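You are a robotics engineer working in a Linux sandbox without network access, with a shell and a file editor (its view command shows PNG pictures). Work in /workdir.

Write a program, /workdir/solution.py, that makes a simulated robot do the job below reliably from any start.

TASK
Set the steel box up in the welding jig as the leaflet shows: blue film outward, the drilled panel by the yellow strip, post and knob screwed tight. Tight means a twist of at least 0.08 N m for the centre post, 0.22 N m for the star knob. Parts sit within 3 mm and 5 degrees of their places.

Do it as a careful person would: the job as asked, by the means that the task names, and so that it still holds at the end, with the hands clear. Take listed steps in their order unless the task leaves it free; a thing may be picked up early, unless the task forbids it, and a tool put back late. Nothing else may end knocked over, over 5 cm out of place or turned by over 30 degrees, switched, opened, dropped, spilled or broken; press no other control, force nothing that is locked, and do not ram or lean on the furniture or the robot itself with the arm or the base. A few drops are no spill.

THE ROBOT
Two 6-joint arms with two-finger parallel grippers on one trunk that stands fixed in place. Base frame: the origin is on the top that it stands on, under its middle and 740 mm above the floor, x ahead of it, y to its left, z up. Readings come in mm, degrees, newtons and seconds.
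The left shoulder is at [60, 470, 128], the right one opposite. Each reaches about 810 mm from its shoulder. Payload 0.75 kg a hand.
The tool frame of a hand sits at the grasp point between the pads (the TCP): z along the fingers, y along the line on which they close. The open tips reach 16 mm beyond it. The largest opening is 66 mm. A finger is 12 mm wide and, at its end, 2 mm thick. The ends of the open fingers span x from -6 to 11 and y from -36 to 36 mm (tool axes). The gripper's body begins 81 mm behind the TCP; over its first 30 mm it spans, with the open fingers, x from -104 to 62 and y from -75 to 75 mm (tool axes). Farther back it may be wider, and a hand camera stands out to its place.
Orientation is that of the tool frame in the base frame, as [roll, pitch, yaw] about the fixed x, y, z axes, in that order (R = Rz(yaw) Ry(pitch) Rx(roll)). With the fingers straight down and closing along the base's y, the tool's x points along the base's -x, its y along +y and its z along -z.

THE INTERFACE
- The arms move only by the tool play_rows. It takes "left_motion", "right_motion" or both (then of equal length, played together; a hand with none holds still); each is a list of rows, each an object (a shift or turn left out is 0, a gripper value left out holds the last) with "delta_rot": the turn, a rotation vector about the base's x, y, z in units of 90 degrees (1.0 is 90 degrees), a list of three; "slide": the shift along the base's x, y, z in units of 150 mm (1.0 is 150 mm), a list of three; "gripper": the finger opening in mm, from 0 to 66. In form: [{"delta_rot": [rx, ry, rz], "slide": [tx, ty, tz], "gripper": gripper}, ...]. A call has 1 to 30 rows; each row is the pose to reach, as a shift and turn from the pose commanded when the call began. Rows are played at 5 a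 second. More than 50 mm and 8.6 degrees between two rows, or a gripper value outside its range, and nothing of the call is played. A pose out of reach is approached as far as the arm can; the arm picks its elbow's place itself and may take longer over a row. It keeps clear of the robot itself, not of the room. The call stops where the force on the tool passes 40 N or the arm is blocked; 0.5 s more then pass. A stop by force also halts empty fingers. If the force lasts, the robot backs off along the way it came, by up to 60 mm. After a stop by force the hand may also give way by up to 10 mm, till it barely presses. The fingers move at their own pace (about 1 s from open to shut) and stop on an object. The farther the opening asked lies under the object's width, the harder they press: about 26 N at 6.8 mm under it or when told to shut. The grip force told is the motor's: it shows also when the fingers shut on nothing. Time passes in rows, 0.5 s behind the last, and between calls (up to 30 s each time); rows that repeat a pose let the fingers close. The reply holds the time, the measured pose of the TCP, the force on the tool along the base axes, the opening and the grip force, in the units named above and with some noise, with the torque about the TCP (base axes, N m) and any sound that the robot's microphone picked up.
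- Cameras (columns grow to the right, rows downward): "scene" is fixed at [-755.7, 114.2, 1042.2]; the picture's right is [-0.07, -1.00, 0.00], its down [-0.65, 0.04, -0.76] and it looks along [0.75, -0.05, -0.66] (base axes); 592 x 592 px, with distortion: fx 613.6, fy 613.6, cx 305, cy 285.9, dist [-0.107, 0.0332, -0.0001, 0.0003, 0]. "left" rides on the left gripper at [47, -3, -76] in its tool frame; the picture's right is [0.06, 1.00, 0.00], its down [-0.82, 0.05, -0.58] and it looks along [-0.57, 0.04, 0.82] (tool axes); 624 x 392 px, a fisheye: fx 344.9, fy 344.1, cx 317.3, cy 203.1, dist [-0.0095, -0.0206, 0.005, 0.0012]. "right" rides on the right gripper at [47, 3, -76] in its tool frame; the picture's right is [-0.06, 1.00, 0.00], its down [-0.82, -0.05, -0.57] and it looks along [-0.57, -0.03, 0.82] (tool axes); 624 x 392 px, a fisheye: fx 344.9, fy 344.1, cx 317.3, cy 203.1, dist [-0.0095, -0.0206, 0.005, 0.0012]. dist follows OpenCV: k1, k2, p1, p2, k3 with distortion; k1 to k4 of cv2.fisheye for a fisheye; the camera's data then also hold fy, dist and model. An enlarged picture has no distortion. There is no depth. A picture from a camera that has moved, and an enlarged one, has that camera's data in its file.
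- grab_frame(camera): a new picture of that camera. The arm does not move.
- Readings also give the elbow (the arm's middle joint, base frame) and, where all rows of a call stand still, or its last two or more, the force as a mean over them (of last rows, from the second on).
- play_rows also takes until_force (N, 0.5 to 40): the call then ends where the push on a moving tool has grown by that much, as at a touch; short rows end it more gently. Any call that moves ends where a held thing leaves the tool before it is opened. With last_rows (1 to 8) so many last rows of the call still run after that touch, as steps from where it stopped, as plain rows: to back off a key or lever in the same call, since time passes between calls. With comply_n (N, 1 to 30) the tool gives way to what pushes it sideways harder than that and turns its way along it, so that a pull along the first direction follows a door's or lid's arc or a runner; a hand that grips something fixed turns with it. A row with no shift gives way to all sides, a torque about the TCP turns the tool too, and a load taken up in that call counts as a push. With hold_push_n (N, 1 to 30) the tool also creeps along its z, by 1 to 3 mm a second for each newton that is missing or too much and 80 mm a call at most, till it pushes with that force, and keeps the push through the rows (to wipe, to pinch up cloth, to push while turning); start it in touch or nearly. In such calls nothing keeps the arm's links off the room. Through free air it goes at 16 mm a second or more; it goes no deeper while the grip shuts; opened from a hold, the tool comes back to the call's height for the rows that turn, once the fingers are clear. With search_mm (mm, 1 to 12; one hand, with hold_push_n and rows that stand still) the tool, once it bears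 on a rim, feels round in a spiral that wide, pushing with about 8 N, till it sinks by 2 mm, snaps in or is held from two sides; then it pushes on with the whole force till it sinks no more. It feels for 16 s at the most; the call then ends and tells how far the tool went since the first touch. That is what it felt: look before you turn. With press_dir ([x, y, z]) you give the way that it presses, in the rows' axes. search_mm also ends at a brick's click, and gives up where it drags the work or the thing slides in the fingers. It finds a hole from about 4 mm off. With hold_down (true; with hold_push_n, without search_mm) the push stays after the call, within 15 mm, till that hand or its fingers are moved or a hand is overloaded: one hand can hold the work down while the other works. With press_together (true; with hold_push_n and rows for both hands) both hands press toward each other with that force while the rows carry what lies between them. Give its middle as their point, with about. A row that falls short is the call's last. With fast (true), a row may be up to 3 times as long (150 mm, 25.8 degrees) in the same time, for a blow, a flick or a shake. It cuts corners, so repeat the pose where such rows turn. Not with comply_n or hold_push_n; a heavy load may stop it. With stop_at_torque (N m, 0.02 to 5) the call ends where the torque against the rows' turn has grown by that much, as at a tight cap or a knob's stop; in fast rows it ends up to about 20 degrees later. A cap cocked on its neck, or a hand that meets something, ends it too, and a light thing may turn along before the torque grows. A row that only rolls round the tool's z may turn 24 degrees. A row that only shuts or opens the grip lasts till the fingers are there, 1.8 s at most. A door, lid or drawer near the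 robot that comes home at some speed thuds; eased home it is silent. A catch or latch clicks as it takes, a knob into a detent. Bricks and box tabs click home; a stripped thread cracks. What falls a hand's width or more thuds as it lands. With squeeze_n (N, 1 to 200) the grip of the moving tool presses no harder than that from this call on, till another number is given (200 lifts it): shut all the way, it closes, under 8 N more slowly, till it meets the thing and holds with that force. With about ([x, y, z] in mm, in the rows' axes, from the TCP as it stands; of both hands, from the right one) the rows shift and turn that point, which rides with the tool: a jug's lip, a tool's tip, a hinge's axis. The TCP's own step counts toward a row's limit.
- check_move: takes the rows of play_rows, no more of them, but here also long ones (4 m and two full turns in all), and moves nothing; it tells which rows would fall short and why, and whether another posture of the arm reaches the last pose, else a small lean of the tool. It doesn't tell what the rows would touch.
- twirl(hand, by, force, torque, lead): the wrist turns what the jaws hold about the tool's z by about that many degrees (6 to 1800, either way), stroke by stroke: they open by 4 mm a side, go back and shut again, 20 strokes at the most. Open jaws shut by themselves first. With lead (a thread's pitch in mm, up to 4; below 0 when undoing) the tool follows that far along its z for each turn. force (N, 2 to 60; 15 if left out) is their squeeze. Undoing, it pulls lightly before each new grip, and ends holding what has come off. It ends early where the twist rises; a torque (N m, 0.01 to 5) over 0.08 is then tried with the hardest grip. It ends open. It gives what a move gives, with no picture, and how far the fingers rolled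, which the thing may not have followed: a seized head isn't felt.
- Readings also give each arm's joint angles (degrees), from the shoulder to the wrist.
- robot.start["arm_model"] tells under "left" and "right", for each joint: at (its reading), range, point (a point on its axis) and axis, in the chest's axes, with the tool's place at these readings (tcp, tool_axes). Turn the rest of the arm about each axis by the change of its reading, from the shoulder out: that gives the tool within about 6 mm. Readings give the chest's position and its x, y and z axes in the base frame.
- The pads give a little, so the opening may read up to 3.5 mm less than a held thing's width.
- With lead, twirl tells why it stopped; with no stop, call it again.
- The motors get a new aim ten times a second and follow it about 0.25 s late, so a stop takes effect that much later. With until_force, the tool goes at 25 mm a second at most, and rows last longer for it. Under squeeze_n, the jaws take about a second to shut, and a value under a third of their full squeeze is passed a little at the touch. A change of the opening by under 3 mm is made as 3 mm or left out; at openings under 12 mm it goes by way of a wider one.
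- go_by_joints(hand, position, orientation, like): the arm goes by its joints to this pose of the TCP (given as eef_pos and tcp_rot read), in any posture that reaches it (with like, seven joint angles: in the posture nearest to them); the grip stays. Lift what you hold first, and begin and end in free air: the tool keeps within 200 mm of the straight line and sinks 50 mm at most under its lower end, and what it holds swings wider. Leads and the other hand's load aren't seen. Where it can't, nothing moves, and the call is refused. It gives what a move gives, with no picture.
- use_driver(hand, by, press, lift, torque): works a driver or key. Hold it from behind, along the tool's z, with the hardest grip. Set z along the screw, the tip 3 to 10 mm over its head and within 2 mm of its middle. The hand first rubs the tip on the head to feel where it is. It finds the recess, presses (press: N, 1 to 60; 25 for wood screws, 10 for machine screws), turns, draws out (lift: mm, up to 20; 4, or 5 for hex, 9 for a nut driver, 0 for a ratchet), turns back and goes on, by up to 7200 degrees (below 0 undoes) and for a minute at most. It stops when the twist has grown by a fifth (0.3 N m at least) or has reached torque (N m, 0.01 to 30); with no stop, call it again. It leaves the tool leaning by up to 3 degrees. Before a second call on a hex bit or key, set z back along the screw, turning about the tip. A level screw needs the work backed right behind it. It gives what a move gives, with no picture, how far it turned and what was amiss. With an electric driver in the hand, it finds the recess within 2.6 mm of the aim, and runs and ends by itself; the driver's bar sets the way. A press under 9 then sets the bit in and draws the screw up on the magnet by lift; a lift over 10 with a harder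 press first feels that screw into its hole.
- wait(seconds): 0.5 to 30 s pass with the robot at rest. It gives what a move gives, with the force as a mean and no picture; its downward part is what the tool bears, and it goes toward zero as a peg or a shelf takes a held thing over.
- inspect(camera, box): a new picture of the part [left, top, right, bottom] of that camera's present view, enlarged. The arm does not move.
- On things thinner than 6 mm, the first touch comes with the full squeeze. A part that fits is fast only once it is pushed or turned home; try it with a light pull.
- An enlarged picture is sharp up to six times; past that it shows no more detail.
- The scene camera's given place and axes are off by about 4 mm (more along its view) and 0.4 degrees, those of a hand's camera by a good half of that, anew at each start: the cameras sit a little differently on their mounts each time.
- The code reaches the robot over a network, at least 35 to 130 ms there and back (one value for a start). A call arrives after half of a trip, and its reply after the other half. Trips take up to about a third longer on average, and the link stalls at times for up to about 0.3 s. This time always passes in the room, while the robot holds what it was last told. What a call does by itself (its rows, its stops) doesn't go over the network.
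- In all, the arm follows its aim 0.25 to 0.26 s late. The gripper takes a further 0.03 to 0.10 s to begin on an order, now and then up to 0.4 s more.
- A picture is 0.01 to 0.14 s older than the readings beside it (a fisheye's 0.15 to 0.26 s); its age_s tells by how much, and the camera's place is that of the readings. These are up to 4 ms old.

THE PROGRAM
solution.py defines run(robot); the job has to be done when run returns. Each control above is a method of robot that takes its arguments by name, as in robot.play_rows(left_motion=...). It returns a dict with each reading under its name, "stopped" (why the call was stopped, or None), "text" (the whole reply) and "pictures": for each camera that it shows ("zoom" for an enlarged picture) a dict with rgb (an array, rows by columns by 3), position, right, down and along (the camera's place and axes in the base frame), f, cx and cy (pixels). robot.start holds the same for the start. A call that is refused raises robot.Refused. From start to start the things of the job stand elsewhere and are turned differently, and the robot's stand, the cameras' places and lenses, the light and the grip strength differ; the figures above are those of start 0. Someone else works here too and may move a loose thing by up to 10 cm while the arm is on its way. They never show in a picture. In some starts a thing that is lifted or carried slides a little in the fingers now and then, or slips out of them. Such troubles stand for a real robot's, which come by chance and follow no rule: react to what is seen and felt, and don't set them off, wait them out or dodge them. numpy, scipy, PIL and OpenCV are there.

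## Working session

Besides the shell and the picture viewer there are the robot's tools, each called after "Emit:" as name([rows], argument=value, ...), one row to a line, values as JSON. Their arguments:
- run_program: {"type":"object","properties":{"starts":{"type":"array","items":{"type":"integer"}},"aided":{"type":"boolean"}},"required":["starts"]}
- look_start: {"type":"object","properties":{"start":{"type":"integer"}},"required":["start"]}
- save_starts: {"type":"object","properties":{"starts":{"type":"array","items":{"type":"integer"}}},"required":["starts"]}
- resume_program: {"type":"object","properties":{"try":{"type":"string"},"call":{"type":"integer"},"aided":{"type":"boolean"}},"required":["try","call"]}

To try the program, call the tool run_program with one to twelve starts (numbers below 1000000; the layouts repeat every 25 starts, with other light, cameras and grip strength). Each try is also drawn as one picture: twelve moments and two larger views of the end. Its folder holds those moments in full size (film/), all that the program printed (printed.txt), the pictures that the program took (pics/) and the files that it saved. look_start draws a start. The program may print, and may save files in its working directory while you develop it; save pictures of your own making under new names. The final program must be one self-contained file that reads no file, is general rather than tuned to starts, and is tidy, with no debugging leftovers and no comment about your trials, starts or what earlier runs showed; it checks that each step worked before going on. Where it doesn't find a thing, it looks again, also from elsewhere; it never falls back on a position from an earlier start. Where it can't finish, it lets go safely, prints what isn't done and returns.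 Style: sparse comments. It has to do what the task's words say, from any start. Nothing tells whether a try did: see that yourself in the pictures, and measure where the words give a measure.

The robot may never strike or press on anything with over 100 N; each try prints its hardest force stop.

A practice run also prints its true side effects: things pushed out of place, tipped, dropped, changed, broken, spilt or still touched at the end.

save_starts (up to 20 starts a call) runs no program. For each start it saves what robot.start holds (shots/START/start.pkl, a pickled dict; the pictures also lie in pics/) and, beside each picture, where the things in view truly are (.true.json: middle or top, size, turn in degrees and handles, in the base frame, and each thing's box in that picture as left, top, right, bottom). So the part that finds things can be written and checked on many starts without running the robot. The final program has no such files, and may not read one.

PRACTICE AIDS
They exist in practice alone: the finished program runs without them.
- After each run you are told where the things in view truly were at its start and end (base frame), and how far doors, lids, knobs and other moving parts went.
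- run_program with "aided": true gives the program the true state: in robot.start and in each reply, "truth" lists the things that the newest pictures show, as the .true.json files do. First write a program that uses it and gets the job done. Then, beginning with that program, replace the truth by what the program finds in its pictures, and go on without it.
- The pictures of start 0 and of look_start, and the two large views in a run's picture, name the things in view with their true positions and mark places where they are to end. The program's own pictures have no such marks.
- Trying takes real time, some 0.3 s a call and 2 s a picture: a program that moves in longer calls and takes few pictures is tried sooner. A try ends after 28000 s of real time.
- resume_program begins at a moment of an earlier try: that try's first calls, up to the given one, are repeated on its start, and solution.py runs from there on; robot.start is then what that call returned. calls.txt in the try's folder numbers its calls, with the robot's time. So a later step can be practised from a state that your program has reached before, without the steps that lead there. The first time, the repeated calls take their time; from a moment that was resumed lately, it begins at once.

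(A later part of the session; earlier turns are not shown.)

```bash
cd /workdir; cp -r src backups/08; cat src/m_job.py src/l_hands.py
```

```text
def spun(height, step=15):
    return [pose(Z * height, rz(a)) for a in range(0, 360, step)]


def block_pose(side):
    """Side 0 faces away from the yellow strip, side 2 lies along it."""
    R = rz(90 * side)
    return pose(R @ vec(0, PINS[1 - side % 2] - 9.55, PLATE), R)


def panel_pose(side):
    return block_pose(side) @ pose((0, -11.5, 5))


Thread = collections.namedtuple("Thread", "level turns torque hold width")


class Job(Handler):
    """The steps of the leaflet."""

    def locate(self, part, place):
        """Look at a part that should sit at a place in the jig; its pose in the jig, or None if it does not show."""
        w = self.world
        for turn in (None, 60, -60):
            for view in [self.arm.look()] if turn is None else self.view_from_above(apply(w.jig.T, place[:3, 3]), turn):
                part.T, part.base = w.jig.T @ place, None
                self.anchor(view, w.jig)
                views = [view] + (self.from_afar() if part.radius > 60 else [])
                T, others = w.jig.T @ place, self.screens(part)
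                if part is w.knob:
                    T = max(search(view, part.shape, T, 0.5, range(0, 60, 5), others), key=lambda f: f[0], default=(0, T))[1]

                def fitted(rise, sigma):
                    start = shifted(T, Z * rise)
                    return refine(views, part.shape, start, sigma, (6, 4, 3, 2), others, pose(apply(start, part.middle)))

                fit = fitted(0, (0.4, 0.4, 0.3, 0.2, 0.2, 5 if part is w.knob else 0.4))
                loose = best(fitted(rise, (1.5, 1.5, 3, 1.5, 1.5, 3)) for rise in (0, 4, -3))
                say('check', part.name, fit.share, fit.count, deviation(fit.T, T), 'loose', loose.share, loose.count, deviation(loose.T, T))  #dev
                fit = loose if loose.score > fit.score + 0.15 * loose.count else fit
                if fit.share > 0.6 and fit.count > 25:
                    part.T = fit.T
                    return inv(w.jig.T) @ fit.T
        w.lose(part)
        return None

    def seated(self, part, seat):
        """The pose of a seat in which a part is seen to have come to rest, or None."""
        jig = self.world.jig
        if part.T is None and part.last is None:
            return None
        near = inv(jig.T) @ (part.last if part.T is None else part.T)
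        place = min(seat.poses, key=lambda P: sum(gap(P, near)))
        if norm((place - near)[:2, 3]) > 12:
            return None
        T = self.locate(part, place)
        # One picture tells the height of a slender part poorly.
        panel = part in self.world.panels
        weights = vec(1, 1, 0.5 if panel or part.period < 180 else 1)
        if T is None or norm(apply(T - place, part.middle) * weights) > 2.8 or angle(T[:3, 2], Z) > (2.2 if panel else 4):
            say('TROUBLE not in place', part.name, loud=True)  #dev
            return None
        part.T, part.base = jig.T @ levelled(T, place[2, 3]), jig
        return place

    def convey(self, part, seat):
        """Bring a part to its seat or, if it cannot get there as it lies, to a place where it can be taken anew."""
        stopovers = functools.partial(self.planner.stopovers, part, seat)
        if not self.held:
            self.misses = 0
            self.take(part, lambda: itertools.chain([seat], stopovers(part.rest + (not part.relaid))))
        first = [s for s in (seat, self.bound_for) if self.misses < 3]
        target, k = self.destination(itertools.chain(first, stopovers()))
        self.insert(target, k)
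        self.release()
        part.base, part.relaid = None if target is seat else target.base, target is not seat

    def mount(self, parts, seat):
        """Get like parts into the poses of a seat."""
        waiting = list(parts)
        self.planner.shunned = []
        TAG[0] = parts[0].name  #dev
        for _ in range(9 + 3 * len(parts)):
            part = waiting[0]
            try:
                self.convey(part, seat)
            except Trouble as mishap:
                say('TROUBLE', mishap, loud=True)  #dev
                self.misses += 1
                self.recover()
                if self.held:
                    continue
                waiting.append(waiting.pop(0))
            place = self.seated(part, seat)
            if place is not None:
                say('MOUNTED', part.name)  #dev
                waiting.remove(part)
                if not waiting:
                    return
                seat.poses = [P for P in seat.poses if P is not place]
            elif part.T is None and part.last is not None:
                self.take_stock(self.views_round(part.last[:3, 3]))
        raise Trouble("the %s cannot be brought to its place" % waiting[0].name)

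    def wrench(self, most):
        """Turn on in small steps till the wrist bears the most torque, or for as far as the fingers may slip."""
        arm, twists, end = self.arm, [0.0, 0.0], self.arm.rolled + 41
        while arm.rolled < end and len(twists) < 14 and np.mean(twists[-2:]) < most:
            arm.roll(arm.rolled + (3 if max(twists) > 0.29 else 6))
            twists.append(arm.mean_twist(2))
            say('wrench', arm.q[5], twists[-1], arm.opening, truth(self, self.TT))  #dev
        return float(max(np.mean(twists[-2:]), np.mean(twists[-5:])))

    def screw(self, part, thread):
        """Turn a part down its thread; the twist that the wrist bore at the end."""
        arm, jig = self.arm, self.world.jig
        axis = vec(*-arm.model.x[24:26], 0)
        TAG[0] = 'screw'; self.TT = part  #dev

        def over(rise, roll):
            T = pose(apply(jig.T, Z * (thread.level + thread.hold + rise)), downward(0))
            return T @ pose(R=rz(roll - arm.joints(T)[5])) @ pose(-axis)

        # The fingers meet the knob between its lobes.
        roll = -168 + (heading(over(0, -168)[:3, 1]) - heading(part.T[:3, 1])) % 60
        if not self.go(over(50, roll), thread.width + 24, [over(0, roll)]):
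            raise Trouble("there is no way to the %s" % part.name)
        arm.settle(over(25, roll), axis, (0.8, 0.8, 1.5, 1, 1, 2))
        left, twist = 360 * thread.turns, 0.0
        for _ in range(2 * round(thread.turns) + 3):
            arm.settle(over(0, roll), axis, (0.45, 0.45, 1, 0.6, 0.6, 3))
            if arm.grip(0) < thread.width / 2:
                raise Trouble("the %s is not on its thread" % part.name)
            free = left < 5 or arm.roll(min(125, roll + left), stop_at_torque=0.06 + thread.torque / 2)
            say('rolled', free, arm.q[5], arm.twist, arm.opening, arm.miss(over(0, arm.q[5]), axis), truth(self, part))  #dev
            if not free or roll + left <= 125:
                twist = self.wrench(thread.torque + 0.14)
            left -= arm.q[5] - roll
            arm.grip(thread.width + 14)
            say('opened', left, twist, truth(self, part))  #dev
            if twist > thread.torque + 0.14 or left < 0 and twist > 1.5 * thread.torque:
                break
            roll = -168 + (arm.q[5] + 168) % 60
            arm.roll(roll)
        arm.line(over(50, arm.q[5]), 9)
        arm.fix_aim()
        return twist

    def fasten(self, part, seat, thread):
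        """Set a part on its thread and screw it tight."""
        jig, twist = self.world.jig, 0.0
        self.mount([part], seat)
        for _ in range(3):
            try:
                twist = self.screw(part, thread)
            except Trouble as mishap:
                say('TROUBLE', mishap, loud=True)  #dev
                self.recover()
            T = self.locate(part, pose(Z * thread.level))
            if T is None:
                self.mount([part], seat)
                continue
            part.T, part.base = jig.T @ levelled(T, thread.level), jig
            if T[2, 3] < thread.level + 2.5 and twist > thread.torque + 0.02:
                say('TIGHT', part.name, twist, loud=True)  #dev
                return
        raise Trouble("the %s cannot be screwed tight" % part.name)

    def assemble(self):
        w = self.world
        jig = w.jig
        TAG[0] = 'calib'  #dev
        self.get_bearings()
        self.take_stock(self.views)
        say('lost', [p.name for p in w.parts if p.T is None])  #dev
        self.fasten(w.post, Seat(jig, spun(PLATE + 4), (7,)), Thread(PLATE, turns=3, torque=0.08, hold=60, width=16))
        self.mount([w.ring], Seat(jig, spun(PLATE), (117, 72)))
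        blocks = sorted(w.blocks, key=lambda b: 999 if b.T is None else heading(b.centre - self.arm.shoulder))
        self.mount(blocks, Seat(jig, [block_pose(side) for side in range(4)], (16,)))
        self.mount([w.drilled], Seat(jig, [panel_pose(2)], (23,)))
        self.mount([w.plain], Seat(jig, [panel_pose(0)], (23,)))
        self.mount(w.short, Seat(jig, [panel_pose(1), panel_pose(3)], (23,), hover=92, bulge=3.5))
        self.mount([w.cover], Seat(jig, spun(PLATE + 67, 180), (42, 8)))
        self.mount([w.washer], Seat(jig, spun(PLATE + 97), (20,)))
        self.fasten(w.knob, Seat(jig, spun(PLATE + 114), (4,), steepest=3),
                    Thread(PLATE + 107, turns=6.25, torque=0.22, hold=29, width=40))


def run(robot):
    job = Job(robot)
    try:
        job.assemble()
        say('DONE', loud=True)  #dev
    except Trouble as trouble:
        print("Not finished:", trouble)
    except Exception: traceback.print_exc(file=sys.stdout)  #dev
    job.withdraw()
    dump()  #dev


class Handler(Scout):
    """Takes parts and sets them down."""

    PROBES = ((0, 0), (0, 0), (0, 0.9), (0, -0.9), (1.2, 0), (-1.2, 0))

    def __init__(self, robot):
        super().__init__(robot)
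        self.planner = Planner(self.arm, self.world)
        self.width, self.clear, self.misses, self.bound_for = 0.0, 0.0, 0, None

    @property
    def tip(self):
        """The foot of the held part in the tool's frame."""
        return inv(self.G)[:3, 3]

    def approach(self, part, seats):
        """Stand off a part, with a plan to take it for the first of these seats that it can be brought to."""
        arm, planner = self.arm, self.planner
        turns, looks = [0, 70], 0
        for _ in range(24):
            if part.T is None:
                self.seek(part)
            plan = next(filter(None, (planner.choose(part, seat) for seat in seats())), None)
            if plan is None and turns:
                self.look_closely(part, turns.pop(0))
                continue
            if plan is None:
                self.world.lose(part)
                raise Trouble("the %s cannot be taken where it lies" % part.name)
            T = part.T @ plan.G
            say('plan', part, 'cost %.1f width %d opening %d lean %d' % (plan.cost, plan.grip.width, plan.opening, lean(T)), 'BOLD %.1f' % plan.grip.cost if plan.seat.manner is BOLD else '', arm.joints(T))  #dev
            if not self.go(planner.standoff(T), plan.opening, [T]):
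                planner.shun(T)
                continue
            if self.review(arm.look(), part) and (gap(part.T @ plan.G, T) < vec(8 + looks, 5 + 2 * looks)).all():
                around = self.world.surroundings(part)
                cost, opening = planner.taking(part, part.T @ plan.G, plan.grip.width, around, plan.seat.manner)
                if cost < math.inf:
                    return plan._replace(opening=opening)
            looks += 1
            if looks > 6:
                break
        raise Trouble("the %s is not where it was seen" % part.name)

    def take(self, part, seats):
        arm = self.arm
        _, self.bound_for, grip, G, opening = self.approach(part, seats)
        T = part.T @ G
        part.T, G = T @ inv(grip.G), grip.G
        lift = self.planner.lift(part)
        self.planner.shun(T, 1.5)
        arm.fix_aim()
        arm.line(backed(T, 24), grip=opening)
        arm.settle(backed(T, 22), Z * TIPS, (0.8, 0.8, 1.5, 1, 1, 1))
        free = all(arm.creep(backed(T, back), Z * TIPS, (0.5, 0.5, 0.5, 0.8, 0.8, 1)) for back in (10, 0))
        if free:
            arm.settle(T, Z * TIPS, (0.8, 0.8, 0.8, 1.2, 1.2, 1.2), 5)
        if norm(arm.miss(T, Z * TIPS)[:3]) > (4.5 if free else 2.5):
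            raise Trouble("the fingers met something on their way to the %s" % part.name)
        say('at grip', arm.miss(T, Z * TIPS))  #dev
        self.width = arm.grip(0)
        say('gripped', self.width, arm.miss(T, Z * TIPS))  #dev
        if not grip.width - 4.5 < self.width < grip.width + grip.play:
            arm.grip(opening)
            raise Trouble("the %s was missed" % part.name)
        self.planner.shunned.pop()
        self.held, self.width, part.base = part, max(grip.width, self.width), None
        slid = inv(part.T @ G) @ arm.T
        self.G = G @ pose(slid[:3, 3] * (1, 0, 1), rot(rotvec(slid[:3, :3]) * Y))
        arm.load = part.mass
        T = arm.T
        self.clear = T[2, 3] + lift
        if not arm.line(shifted(T, Z * lift), 7):
            raise Trouble("the %s does not come free" % part.name)
        say('lifted', arm.miss(shifted(T, Z * lift), Z * TIPS), arm.opening)  #dev

    def destination(self, seats):
        """The first of these seats that the held part can be brought to, and the number of its pose."""
        obstacles = self.world.obstacles(self.held)
        for seat in seats:
            cost, k = self.planner.placing(self.held, self.G, self.width, seat, obstacles)
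            if cost < math.inf:
                return seat, k
        raise Trouble("the %s cannot be set down as it is held" % self.held.name)

    def sight(self, seat):
        """Measure where the seat is and how the part sits in the fingers."""
        views, afar = [self.arm.look()], self.held in self.world.panels and seat.base is self.world.jig
        if seat.base:
            self.anchor(views[0], seat.base)
        if not (afar and self.fit_in_hand(views + self.from_afar()) or self.fit_in_hand(views)) and seat.base:
            raise Trouble("the %s does not show in the fingers" % self.held.name)

    def lower(self, at, end):
        """Go down in short strokes to a height, or till the part bears on something; the height that was reached."""
        arm, tip = self.arm, self.tip
        height = -arm.miss(at(0), tip)[2]
        for _ in range(8):
            step = (height - end) / max(1, math.ceil((height - end) / 10))
            free = arm.creep(at(height - step), tip, (0.45, 0.45, 0.8, 0.5, 0.5, 25 / self.held.radius))
            height = -arm.miss(at(0), tip)[2]
            if not free or height < end + 2:
                break
        return height

    def enter(self, seat, k, gate):
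        """Thread the held part through a gate, feeling about for it if it catches."""
        arm, part = self.arm, self.held
        within = (0.4, 0.4, 1.2, 0.8, 0.8, min(0.8, 25 / part.radius))
        for aside in self.PROBES:
            def at(rise):
                return seat.over(k, rise, aside) @ self.G

            if gap(arm.T, at(gate + 3))[0] > 8:
                arm.line(at(gate + 5), 9)
            arm.settle(at(gate + 3), self.tip, within)
            self.sight(seat)
            arm.settle(at(gate + 3), self.tip, within)
            say('at gate', gate, aside, arm.miss(at(gate + 3), self.tip))  #dev
            height = self.lower(at, max(gate - 6, -1))
            if height < max(gate - 3, 1.5):
                return at, height
            arm.line(shifted(arm.T, Z * 6))
        raise Trouble("the %s does not go in" % part.name)

    def insert(self, seat, k):
        """Bring the held part into a seat."""
        arm, part = self.arm, self.held

        def at(rise, aside=0.0):
            return seat.over(k, rise, (0, aside)) @ self.G

        if not self.go(at(seat.hover, seat.bulge), beyond=[at(0)]):
            self.planner.shun(at(0))
            raise Trouble("there is no way to the place of the %s" % part.name)
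        self.clear = arm.T[2, 3]
        arm.fix_aim()
        self.sight(seat)
        if seat.bulge:
            arm.settle(at(74, seat.bulge), self.tip, (0.8, 0.8, 2, 1, 1, 1))
            arm.line(at(seat.gates[0] + 5, seat.bulge), 7)
        way, height = at, seat.hover
        for gate in seat.gates:
            way, height = self.enter(seat, k, gate)
        if height > 30 or not seat.gates:
            arm.line(way(9), 9)
            height = 9.0
        if height > 0.5:
            height = self.lower(way, -1 if seat.base else -3)
        if seat.base:
            if part not in (self.world.ring, self.world.washer):
                self.sight(seat)
            say('landed', round(height, 1), deviation(arm.T @ inv(self.G), seat.goal(k)))  #dev
            self.check_landing(seat, k)

    def check_landing(self, seat, k):
        """Make sure that the held part has gone home. If not, its tilt may tell which way to shift the next try."""
        part, landed = self.held, self.arm.T @ inv(self.G)
        far, turn = gap(landed, seat.goal(k))
        home, trim = far < 3.5 and turn < 3.5, 0 * Z
        if part in self.world.panels:
            # The higher end rides on a corner foot of the jig.
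            rise = landed[2, 0] * part.skin[:, 0].max()
            home = far < 6 and (landed - seat.goal(k))[2, 3] + abs(rise) < 6
            trim = -np.clip(rise / 3, -1.1, 1.1) * seat.goal(k)[:3, 0]
        elif part is self.world.cover:
            # The higher lip rides on a panel.
            home = home and turn < 2.3
            trim = -1.3 * unit(landed[:3, 2] * (1, 1, 0))
        seat.trim = 0 * Z if home else 0.6 * seat.trim + trim
        if not home:
            raise Trouble("the %s does not go home" % part.name)

    def release(self):
        arm, part = self.arm, self.held
        part.T = arm.T @ inv(self.G)
        arm.grip(min(66, self.width + 10))
        self.held, arm.load = None, 0.0
        T = part.T @ self.G
        arm.line(backed(T, 20), 7)
        arm.line(self.planner.standoff(T))

    def recover(self):
        """After a mishap, get the hand clear and find out what became of the part in it."""
        arm, part = self.arm, self.held
        if part and arm.grip(0) < self.width / 2.5:
            part.T = arm.T @ inv(self.G)
            self.world.lose(part)
            self.held, arm.load = None, 0.0
            arm.grip(min(66, self.width + 10))
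        say('recover', arm.opening, bool(self.held))  #dev
        with contextlib.suppress(Trouble):
            if not self.held and arm.T[2, 3] < 170:
                arm.line(backed(arm.T, 20), 7)
            arm.line(raised(arm.T, self.clear if self.held else min(arm.T[2, 3] + 30, 200), arm.shoulder), 7)
        arm.fix_aim()
        if self.held:
            self.fit_in_hand([arm.look()])

    def withdraw(self):
        """Put down whatever is still held, and take the hand up and clear."""
        arm = self.arm
        with contextlib.suppress(Trouble):
            if self.held:
                self.insert(*self.destination(self.planner.stopovers(self.held)))
                self.release()
        with contextlib.suppress(Trouble):
            if self.held:
                arm.line(shifted(arm.T, -Z * self.held.lowest(arm.T @ inv(self.G))), 5, until_force=8)
        arm.grip(66 if arm.T[2, 3] > 160 else max(arm.opening, self.width + 10))
        with contextlib.suppress(Trouble):
            arm.line(raised(arm.T, 260, arm.shoulder))
```

```bash
cd /workdir; sed -n 150,215p runs/035_start44/say.txt; cat src/k_eyes.py
```

```text
380 v36 plan slotted block(63,253,13.4 t0 y110) cost 4.4 width 56 opening 66 lean 15  [-70.6 -0.6 136.8 -19.7 47.0 -77.5]
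380 v36 go 2
408 v37 review slotted block(63,253,13.4 t0 y110) 0.64 144 [0.8 -0.5 -0.7 0.0 0.0 -0.1]
427 v37 creep 1.18 1.89 [0.6 0.0 -1.5 -1.3 -0.2 0.7]
428 v37 creep 0.70 2.53 [-1.6 -0.6 -0.8 -0.8 -0.1 -0.6]
429 v37 at grip [-0.4 -0.7 0.1 -1.0 0.5 0.5]
430 v37 gripped 55.60 [-0.4 -0.5 -0.1 -0.8 0.4 0.3]
432 v37 lifted [0.8 0.9 0.1 0.3 -0.1 -0.1] 55.60
432 v37 go 3
438 v38 in hand slotted block 0.58 137 [0.0 1.0 -1.3 -0.4 2.7 -0.7]
441 v38 creep -0.05 1.22 [0.1 1.6 0.9 0.1 -0.8 -0.2]
442 v38 creep 4.31 16.10 [-2.2 0.9 -4.1 -0.3 -0.7 -0.8]
447 v38 plan slotted block(328,516,15.1 t1 y1) cost 3.0 width 56 opening 66 lean 7  [13.2 10.7 122.0 -7.3 51.1 -73.6]
447 v38 go 1
   TRUTH slotted block [323.0 495.0 14.0] y1 t0
454 v39 review slotted block(328,516,15.1 t1 y1) 0.70 190 [-1.3 -0.6 -1.5 0.3 -0.0 -0.6]
471 v39 creep -0.93 0.25 [-0.1 -0.0 0.7 0.9 -1.4 0.2]
472 v39 creep 0.80 1.13 [-0.3 -0.9 -1.5 0.6 0.4 -0.4]
474 v39 at grip [0.2 -0.6 0.8 0.8 -0.0 -0.2]
475 v39 gripped 55.60 [0.5 0.6 0.8 1.0 -0.1 -0.2]
477 v39 lifted [0.0 0.5 -1.4 0.1 0.2 0.0] 55.60
477 v39 go 3
486 v40 anchor 0.95 193 [-0.2 0.6 -0.1 0.1 0.0 0.0]
486 v40 in hand slotted block 0.61 147 [0.7 0.0 0.6 -0.0 -4.4 -0.1]
494 v41 anchor 0.96 211 [-0.4 0.9 0.2 0.0 0.0 0.1]
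494 v41 in hand slotted block 0.61 148 [-0.0 0.1 0.0 -0.4 0.1 -0.2]
494 v41 at gate 16 0 0 [0.2 0.1 -0.7 0.2 0.4 -0.2]
496 v41 creep 0.62 2.29 [-1.7 1.7 -0.6 -0.2 0.5 -0.1]
497 v41 creep 0.71 0.42 [-0.3 0.3 -0.6 -0.9 -0.1 -0.3]
498 v41 creep 0.97 0.84 [-0.5 1.1 -1.2 -1.0 -0.2 -0.4]
498 v42 anchor 0.94 199 [-0.2 0.6 0.2 0.0 0.1 0.0]
498 v42 in hand slotted block 0.63 121 [0.0 -0.0 0.0 0.1 0.3 0.1]
498 v42 landed 0.20 [-1.4 -0.0 0.2 -0.8 -1.0 0.4]
   TRUTH slotted block [271.0 205.0 30.0] y135 t0
504 v43 anchor 0.99 296 [-0.2 0.3 0.4 0.1 0.0 0.0]
504 v43 check slotted block 0.71 148 [-1.6 -0.4 -0.4 0.1 -0.1 0.4] loose 0.71 148 [-1.7 -0.5 -1.3 -0.1 -0.2 0.4]
504 v43 MOUNTED slotted block
504 v43 plan slotted block(273,-3,12.1 t0 y85) cost 3.4 width 18 opening 34 lean 30  [-57.8 38.0 85.6 -29.8 37.3 58.2]
504 v43 go 1
508 v44 review slotted block(273,-3,12.1 t0 y85) 0.97 260 [-0.6 -0.9 1.0 0.1 0.1 0.1]
508 v44 review cover(159,-83,13.0 t0 y142) 0.76 192 [-1.1 0.5 1.5 0.3 0.4 0.4]
511 v44 creep -0.03 1.78 [-0.8 -0.2 -0.3 1.1 -0.7 -0.9]
512 v44 creep 1.50 1.91 [-0.5 -0.6 -1.7 2.1 -1.1 -0.6]
518 v44 at grip [0.0 -1.2 -0.7 -0.0 -0.1 0.3]
519 v44 gripped 17.20 [-0.1 -1.1 -0.8 -0.0 -0.1 0.2]
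521 v44 lifted [0.0 0.7 0.4 0.4 -0.1 0.0] 17.20
521 v44 go 3
526 v45 anchor 0.91 386 [-0.6 1.0 0.1 -0.1 0.0 -0.1]
526 v45 in hand slotted block 0.92 217 [0.3 0.1 -0.3 -0.1 -0.1 0.0]
535 v46 anchor 0.92 372 [-0.6 1.2 -0.0 -0.1 0.0 -0.0]
535 v46 in hand slotted block 0.92 216 [0.1 0.1 -0.2 0.0 -0.1 0.0]
535 v46 at gate 16 0 0 [0.0 -0.3 0.5 0.1 -0.6 0.3]
537 v46 creep 1.09 3.65 [0.2 0.2 -1.3 0.1 -1.3 0.2]
538 v46 creep -0.17 0.07 [0.9 0.2 0.5 0.2 -0.5 -0.6]
539 v46 creep 0.54 2.34 [0.5 0.1 -0.7 0.2 -0.6 -0.1]
539 v47 anchor 0.82 330 [-0.8 1.1 -0.0 -0.1 0.0 -0.1]
539 v47 in hand slotted block 0.90 180 [0.1 -0.1 -0.1 -0.0 0.0 0.1]
539 v47 landed -0.30 [-0.6 0.3 -0.3 0.3 0.6 0.1]
   TRUTH slotted block [271.0 295.0 30.0] y-135 t0
544 v48 anchor 0.86 598 [-0.8 0.9 0.2 -0.1 0.0 -0.1]
544 v48 check slotted block 0.95 219 [-0.1 0.2 -0.6 -0.0 0.0 0.1] loose 0.96 221 [-0.7 0.3 -1.2 0.3 0.2 0.1]
544 v48 MOUNTED slotted block
544 v48 plan slotted block(383,88,12.8 t0 y-164) cost 3.6 width 18 opening 34 lean 29  [-39.3 56.5 51.5 -22.4 91.5 127.0]
544 v48 go 1
548 v49 review slotted block(383,88,12.8 t0 y-164) 0.97 281 [-0.3 0.5 0.6 -0.1 -0.1 0.0]
552 v49 creep 0.06 1.10 [0.4 -0.9 0.3 0.5 -1.0 -1.2]


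def aimed(point, distance, R, given):
    """The tool's pose with these axes at which a point shows clear of the fingers."""
    sight = R @ rot(Y * -15) @ Z
    return pose(point - distance * sight - R @ given[:3, 3], R)


class Scout:
    """Moves the arm about and keeps the knowledge of the table up to date."""

    HIGH = 305.0
    TOUR = ((5, 400), (0, 600), (-22, 600), (-45, 470), (-72, 580), (-68, 380), (-95, 520), (-92, 270))

    def __init__(self, robot):
        self.robot = robot
        self.arm = Arm(robot, "left")
        self.world = World(self.arm)
        self.views = []
        self.held, self.G = None, None

    def balls(self, opening=None):
        balls = hand_points(max(self.arm.opening, opening or 0))
        if self.held:
            balls = np.vstack([balls, with_radius(apply(inv(self.G), self.held.skin), 0)])
        return balls

    def go(self, T, grip=None, beyond=()):
        """Go to a pose by a free way; False if there is none, or the robot would not go on beyond it."""
        arm = self.arm
        way = route(arm, self.world.obstacles(self.held), arm.q, arm.joints(T), self.balls(grip))
        say('no way' if way is None else 'go %d' % len(way))  #dev
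        if way is None or not arm.allows(way + [arm.joints(U) for U in beyond]):
            return False
        arm.sweep(way, grip)
        return True

    def screens(self, *skip):
        if self.held:
            self.held.T = self.arm.T @ inv(self.G)
        return self.world.screens(*skip)

    def park_other_arm(self):
        other = Arm(self.robot, "right")
        if abs(other.q[0]) > 20:
            w = (other.read[:3, 3] - other.shoulder) * (1, 1, 0)
            q = backward(shifted(other.read, unit(w) * min(0, 380 - norm(w)) + Z * (330 - other.read[2, 3])),
                         other.shoulder)
            other.sweep([q, q * (0, 1, 1, 1, 1, 0)])

    def overhead(self, point, yaw, tilt=0.0, toward=0.0):
        """The pose above everything from which a point of the table shows; None where the arm cannot take it."""
        arm = self.arm
        R = downward(yaw, tilt, toward)
        T = aimed(point, 0, R, arm.lens.given)
        sight = R @ rot(Y * -15) @ Z
        T = shifted(T, sight * (self.HIGH - T[2, 3]) / sight[2])
        if slack(arm.model.joints(T, 0)) > 3 and self.world.obstacles().around(T, self.balls()) > 20:
            return T
        return None

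    def view_from_above(self, point, turn=0):
        bearing = heading(point - self.arm.shoulder)
        for tilt in (0, 10, 20, 30, 40):
            for side in (0, -30, -60, 180) if tilt else (0,):
                T = self.overhead(point, bearing + turn + side % -180, tilt, bearing + side)
                if T is not None and self.go(T, 66):
                    self.views = self.views[-19:] + [self.arm.look()]
                    return self.views[-1:]
        return []

    def tour(self, turn=0):
        views = []
        for bearing, distance in self.TOUR:
            views += self.view_from_above(self.arm.shoulder * (1, 1, 0) + rz(bearing) @ X * distance, turn)
        return views

    def fit_stack(self, view, base, start, sigma, reaches):
        """Fit the jig or the rack, together with the parts in it."""
        return refine([view], self.world.group(base), start, sigma, reaches, self.screens(*self.world.stack(base)))

    def get_bearings(self):
        """Find the jig, and learn from sights of it how the hand and its camera truly stand."""
        arm, jig = self.arm, self.world.jig
        self.park_other_arm()
        arm.fix_aim()
        arm.look()
        arm.sweep([arm.joints(raised(arm.T, self.HIGH, arm.shoulder))], 66)
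        self.scene = View(self.robot.grab_frame(camera="scene")["pictures"]["scene"])
        seen = find_jig(self.scene, jig.shape).T
        jig.T = arm.model.origin = levelled(seen, FEET)
        out = heading(jig.centre - arm.shoulder)
        for yaw, tilt, toward in ((0, 0, 0), (80, 0, 0), (160, 15, 0), (90, 20, 90), (0, 20, -60),
                                  (-80, 15, 0), (-160, 0, 0), (-90, 20, -90), (0, 20, 0)):
            T = self.overhead(jig.T[:3, 3], out + yaw, tilt, out + toward)
            if T is None or not self.go(T):
                continue
            if not arm.model.mount.any():
                arm.grip(35)
                close = arm.look(apply(arm.T, Z * TIPS), 40)
                tips = find_fingertips(close, arm.opening)
                arm.model.mount -= deviation(tips.T, close.tool)[:3] * (tips.share > 0.8)
                arm.grip(66)
            self.views.append(arm.look())
            self.learn(self.views[-1], 60 if len(arm.model.sights) < 3 else 24)
        if len(arm.model.sights) < 4 or not arm.model.mount.any():
            raise Trouble("the hand's camera does not show the jig and the fingers well enough")
        for view in self.tour():
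            self.learn(view, 24)
        for view in self.views:
            view.tool = arm.model.tool(view.q, 0)
            view.T = view.tool @ arm.model.camera(view.given)
        self.scene_fix = jig.T @ inv(seen)
        self.scene.T = self.scene_fix @ self.scene.T
        self.world.trunk.T = pose((jig.T - seen)[:3, 3] * (1, 1, 0))

    def learn(self, view, reach):
        """Fit the bare jig to a picture in which it may lie so many pixels off, and correct the arm's model by it."""
        jig, tries = self.world.jig, []
        for yaw in np.arange(-(reach // 20), reach // 20 + 1) * 2.0:
            T = turned(jig.T, rz(yaw))
            score, start, end = best_shift(view, jig.shape, T, reach, self.screens(jig), 2.7)
            tries.append((score, swing(view, T, start, end)))
        fit = best(self.fit_stack(view, jig, T, LOOSE, (6, 6, 4, 3, 2)) for _, T in sorted(tries, key=lambda t: -t[0])[:2])
        say('learn', round(fit.share, 2), fit.count)  #dev
        if fit.share > 0.66 and fit.count > 150:
            self.arm.model.learn(view.q, 0, view, fit)
            jig.T = self.arm.model.jig()

    def take_stock(self, views):
        """Find in these pictures whatever has no known place."""
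        w = self.world
        if w.leaflet.T is None:
            w.leaflet.T = levelled(find_leaflet(views, w.leaflet.shape, w.jig.centre).T)
        if w.rack.T is None:
            w.rack.T = find_rack(views, w)
        panels = [p for p in w.panels if p.T is None]
        if panels and w.rack.T is not None:
            if any(p.last is not None for p in panels):
                self.follow_rack(clearest(views, w.rack, w.rack.T, [], 3))
            sort_panels(views, panels, w)
        for group in ([w.board], w.blocks, [w.post], [w.ring], [w.cover], [w.washer], [w.knob]):
            lost = [t for t in group if t.T is None]
            if lost == [w.post] and w.board.T is not None:
                w.post.T = find_on_peg(views, w.post, w)
                lost = lost * (w.post.T is None)
            if lost:
                for thing, T in zip(lost, find_things(views, lost[0], w, len(lost))):
                    thing.T = T
                    say('found', thing)  #dev
        w.ground += [t.centre[:2] for t in w.known()]

    def views_round(self, point):
        return [view for turn in (0, 80, -80) for view in self.view_from_above(point * (1, 1, 0), turn)]

    def seek(self, part):
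        """Look for a part round its last place, then everywhere."""
        if part.last is not None:
            self.take_stock(self.views_round(part.last[:3, 3]))
        for turn in (0, 70):
            if part.T is None:
                self.take_stock(self.tour(turn) + self.view_from_above(self.world.jig.centre, turn))
        if part.T is None:
            raise Trouble("the %s is not to be found" % part.name)

    def look_closely(self, part, turn):
        """Review a part from as near as the arm and its neighbours allow."""
        arm, bearing = self.arm, heading(part.centre - self.arm.shoulder)
        for distance, tilt, yaw in itertools.product((160, 220), (0, 15, 30, 45), (turn, 0)):
            T = aimed(part.centre, distance, downward(bearing + yaw, tilt, bearing), arm.lens.given)
            if slack(arm.model.joints(T, 0)) > 2 and self.world.obstacles().around(T, self.balls(66)) > 20 and self.go(T, 66):
                self.review(arm.look(), part)
                return

    def follow_rack(self, views, reach=110, yaws=range(-30, 31, 3)):
        """Find the rack again near its last place; False if it does not show there."""
        w = self.world
        others = self.screens(*w.stack(w.rack))
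        fit = best(self.fit_stack(view, w.rack, T, (5, 5, 1, 0.2, 0.2, 3), (8, 6, 4, 3, 2)) for view in views
                   for T in [w.rack.T] + [T for _, T in search(view, w.group(w.rack), w.rack.T, reach, yaws, others)[:2]])
        say('rack', round(fit.share, 2), fit.count, deviation(fit.T, w.rack.T))  #dev
        if fit.share > 0.55:
            w.move(w.rack, fit.T)
        return fit.share > 0.55

    def review(self, view, part):
        """Bring a part and its neighbours up to date from a close picture; False if the part is not there."""
        w = self.world
        if part.base is w.rack and not self.follow_rack([view], 10, (0,)):
            self.follow_rack(self.views_round(w.rack.centre))
            return False
        gone = []
        for thing in [part] + w.known(part, w.trunk, w.jig, w.rack):
            others = self.screens(thing)
            visible = shown(view, thing, thing.T, others)[1]
            if thing is not part and (thing.base or norm(thing.centre - part.centre) > thing.radius + 150 or visible < 0.3):
                continue
            if thing in w.panels:
                fit = refine([view], thing.shape, thing.T, (1.5, 0.7, 0.1, 1, 0.05, 0.7), (6, 4, 3, 2), others)
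            else:
                levels = w.levels(thing.centre, thing)
                if thing in w.parts and abs(thing.askew(thing.T)) > 3:
                    fit = polish_propped(view, thing, thing.T, others, levels)
                else:
                    shift = to_ground(view, thing, thing.T, levels)
                    fit = polish(view, thing, shifted(thing.T, shift * (abs(shift[2]) < 4)), others)
                    fit = grounded(view, thing, fit, levels)
                if thing is part and (fit.share < 0.85 or part in (w.ring, w.washer, w.knob)):
                    fresh = fit_at(view, part, part.centre, 8, levels, others)
                    fit = fresh if fresh.score > fit.score + 0.08 * fit.count else fit
            say('review', thing, round(fit.share, 2), fit.count, deviation(fit.T, thing.T))  #dev
            if fit.share > 0.62 and (thing is part or gap(fit.T, thing.T)[0] < 20):
                thing.T = fit.T if thing in w.parts else levelled(fit.T, fit.T[2, 3])
            elif thing is part or thing is not w.leaflet and fit.share < 0.25 and visible > 0.45:
                gone.append(thing)
        for thing in gone:
            w.lose(thing)
        if gone and part not in w.panels:
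            self.take_stock([view])
        return part not in gone

    def anchor(self, view, base):
        """Refit the jig or the rack to a picture, which takes up what the arm's model misses in this posture."""
        start = self.arm.model.jig() if base is self.world.jig else base.T
        fit = self.fit_stack(view, base, start, (0.7, 0.7, 0.7, 0.1, 0.1, 0.2), (5, 4, 3, 2))
        say('anchor', round(fit.share, 2), fit.count, deviation(fit.T, start))  #dev
        if fit.share > 0.6 and fit.count > 80 and gap(fit.T, start)[0] < 3.5:
            self.world.move(base, fit.T)

    def from_afar(self):
        """An enlarged picture of the jig from the fixed camera, if it shows enough of it."""
        jig = self.world.jig
        c = self.scene.project(jig.centre + Z * 45)
        half = 150 * self.scene.f[0] / norm(jig.centre - self.scene.T[:3, 3])
        c = np.clip(c, half, vec(self.scene.w, self.scene.h) - half - 1)
        box = [int(v) for v in (*(c - half), *(c + half))]
        view = View(self.robot.inspect(camera="scene", box=box)["pictures"]["zoom"])
        view.T = self.scene_fix @ view.T
        view.screens = [(make_hand(self.arm.opening), self.arm.T)]
        fit = self.fit_stack(view, jig, jig.T, (3, 3, 3, 0.2, 0.2, 0.2), (8, 6, 4, 3, 2))
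        view.T = jig.T @ inv(fit.T) @ view.T
        keep(view, 'afar')  #dev
        say('afar', round(fit.share, 2), fit.count, deviation(fit.T, jig.T))  #dev
        return [view] if fit.share > 0.5 else []

    def fit_in_hand(self, views):
        """Measure how the part sits in the fingers; False if it does not show there."""
        part, tool = self.held, self.arm.T
        others = self.screens(part)

        def fitted(x, z, turn, reaches, freedom=1.0):
            T = tool @ pose((x, 0, z + 8), rot(Y * turn)) @ pose(Z * -8) @ inv(self.G)
            return refine(views, part.shape, T, (3 * freedom, 0.6, 3 * freedom, 1.5, 4 * freedom, 1.5), reaches, others, tool)

        # A panel shows the hand's camera little more than its edge, too little to tell a slide by.
        edge_on = part in self.world.panels and len(views) == 1
        fit = fitted(0, 0, 0, (5, 4, 3, 2), 0.06 if len(views) == 1 else 1.0)
        for tries in (((0, 0, 0),), itertools.product((0, -4, 4), (0, 5), (0, -7, 7, -18, 18))):
            if fit.share < 0.88 and not edge_on:
                slid = best(fitted(*t, (16, 11, 7, 4, 3, 2)) for t in tries)
                fit = slid if slid.score > fit.score + 0.15 * slid.count and slid.count > 0.9 * fit.count else fit
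        say('in hand', part.name, round(fit.share, 2), fit.count, deviation(fit.T @ self.G, tool))  #dev
        shows = fit.share > (0.45 if part is self.world.post else 0.55)
        if shows:
            self.G = inv(fit.T) @ tool
        return shows
```

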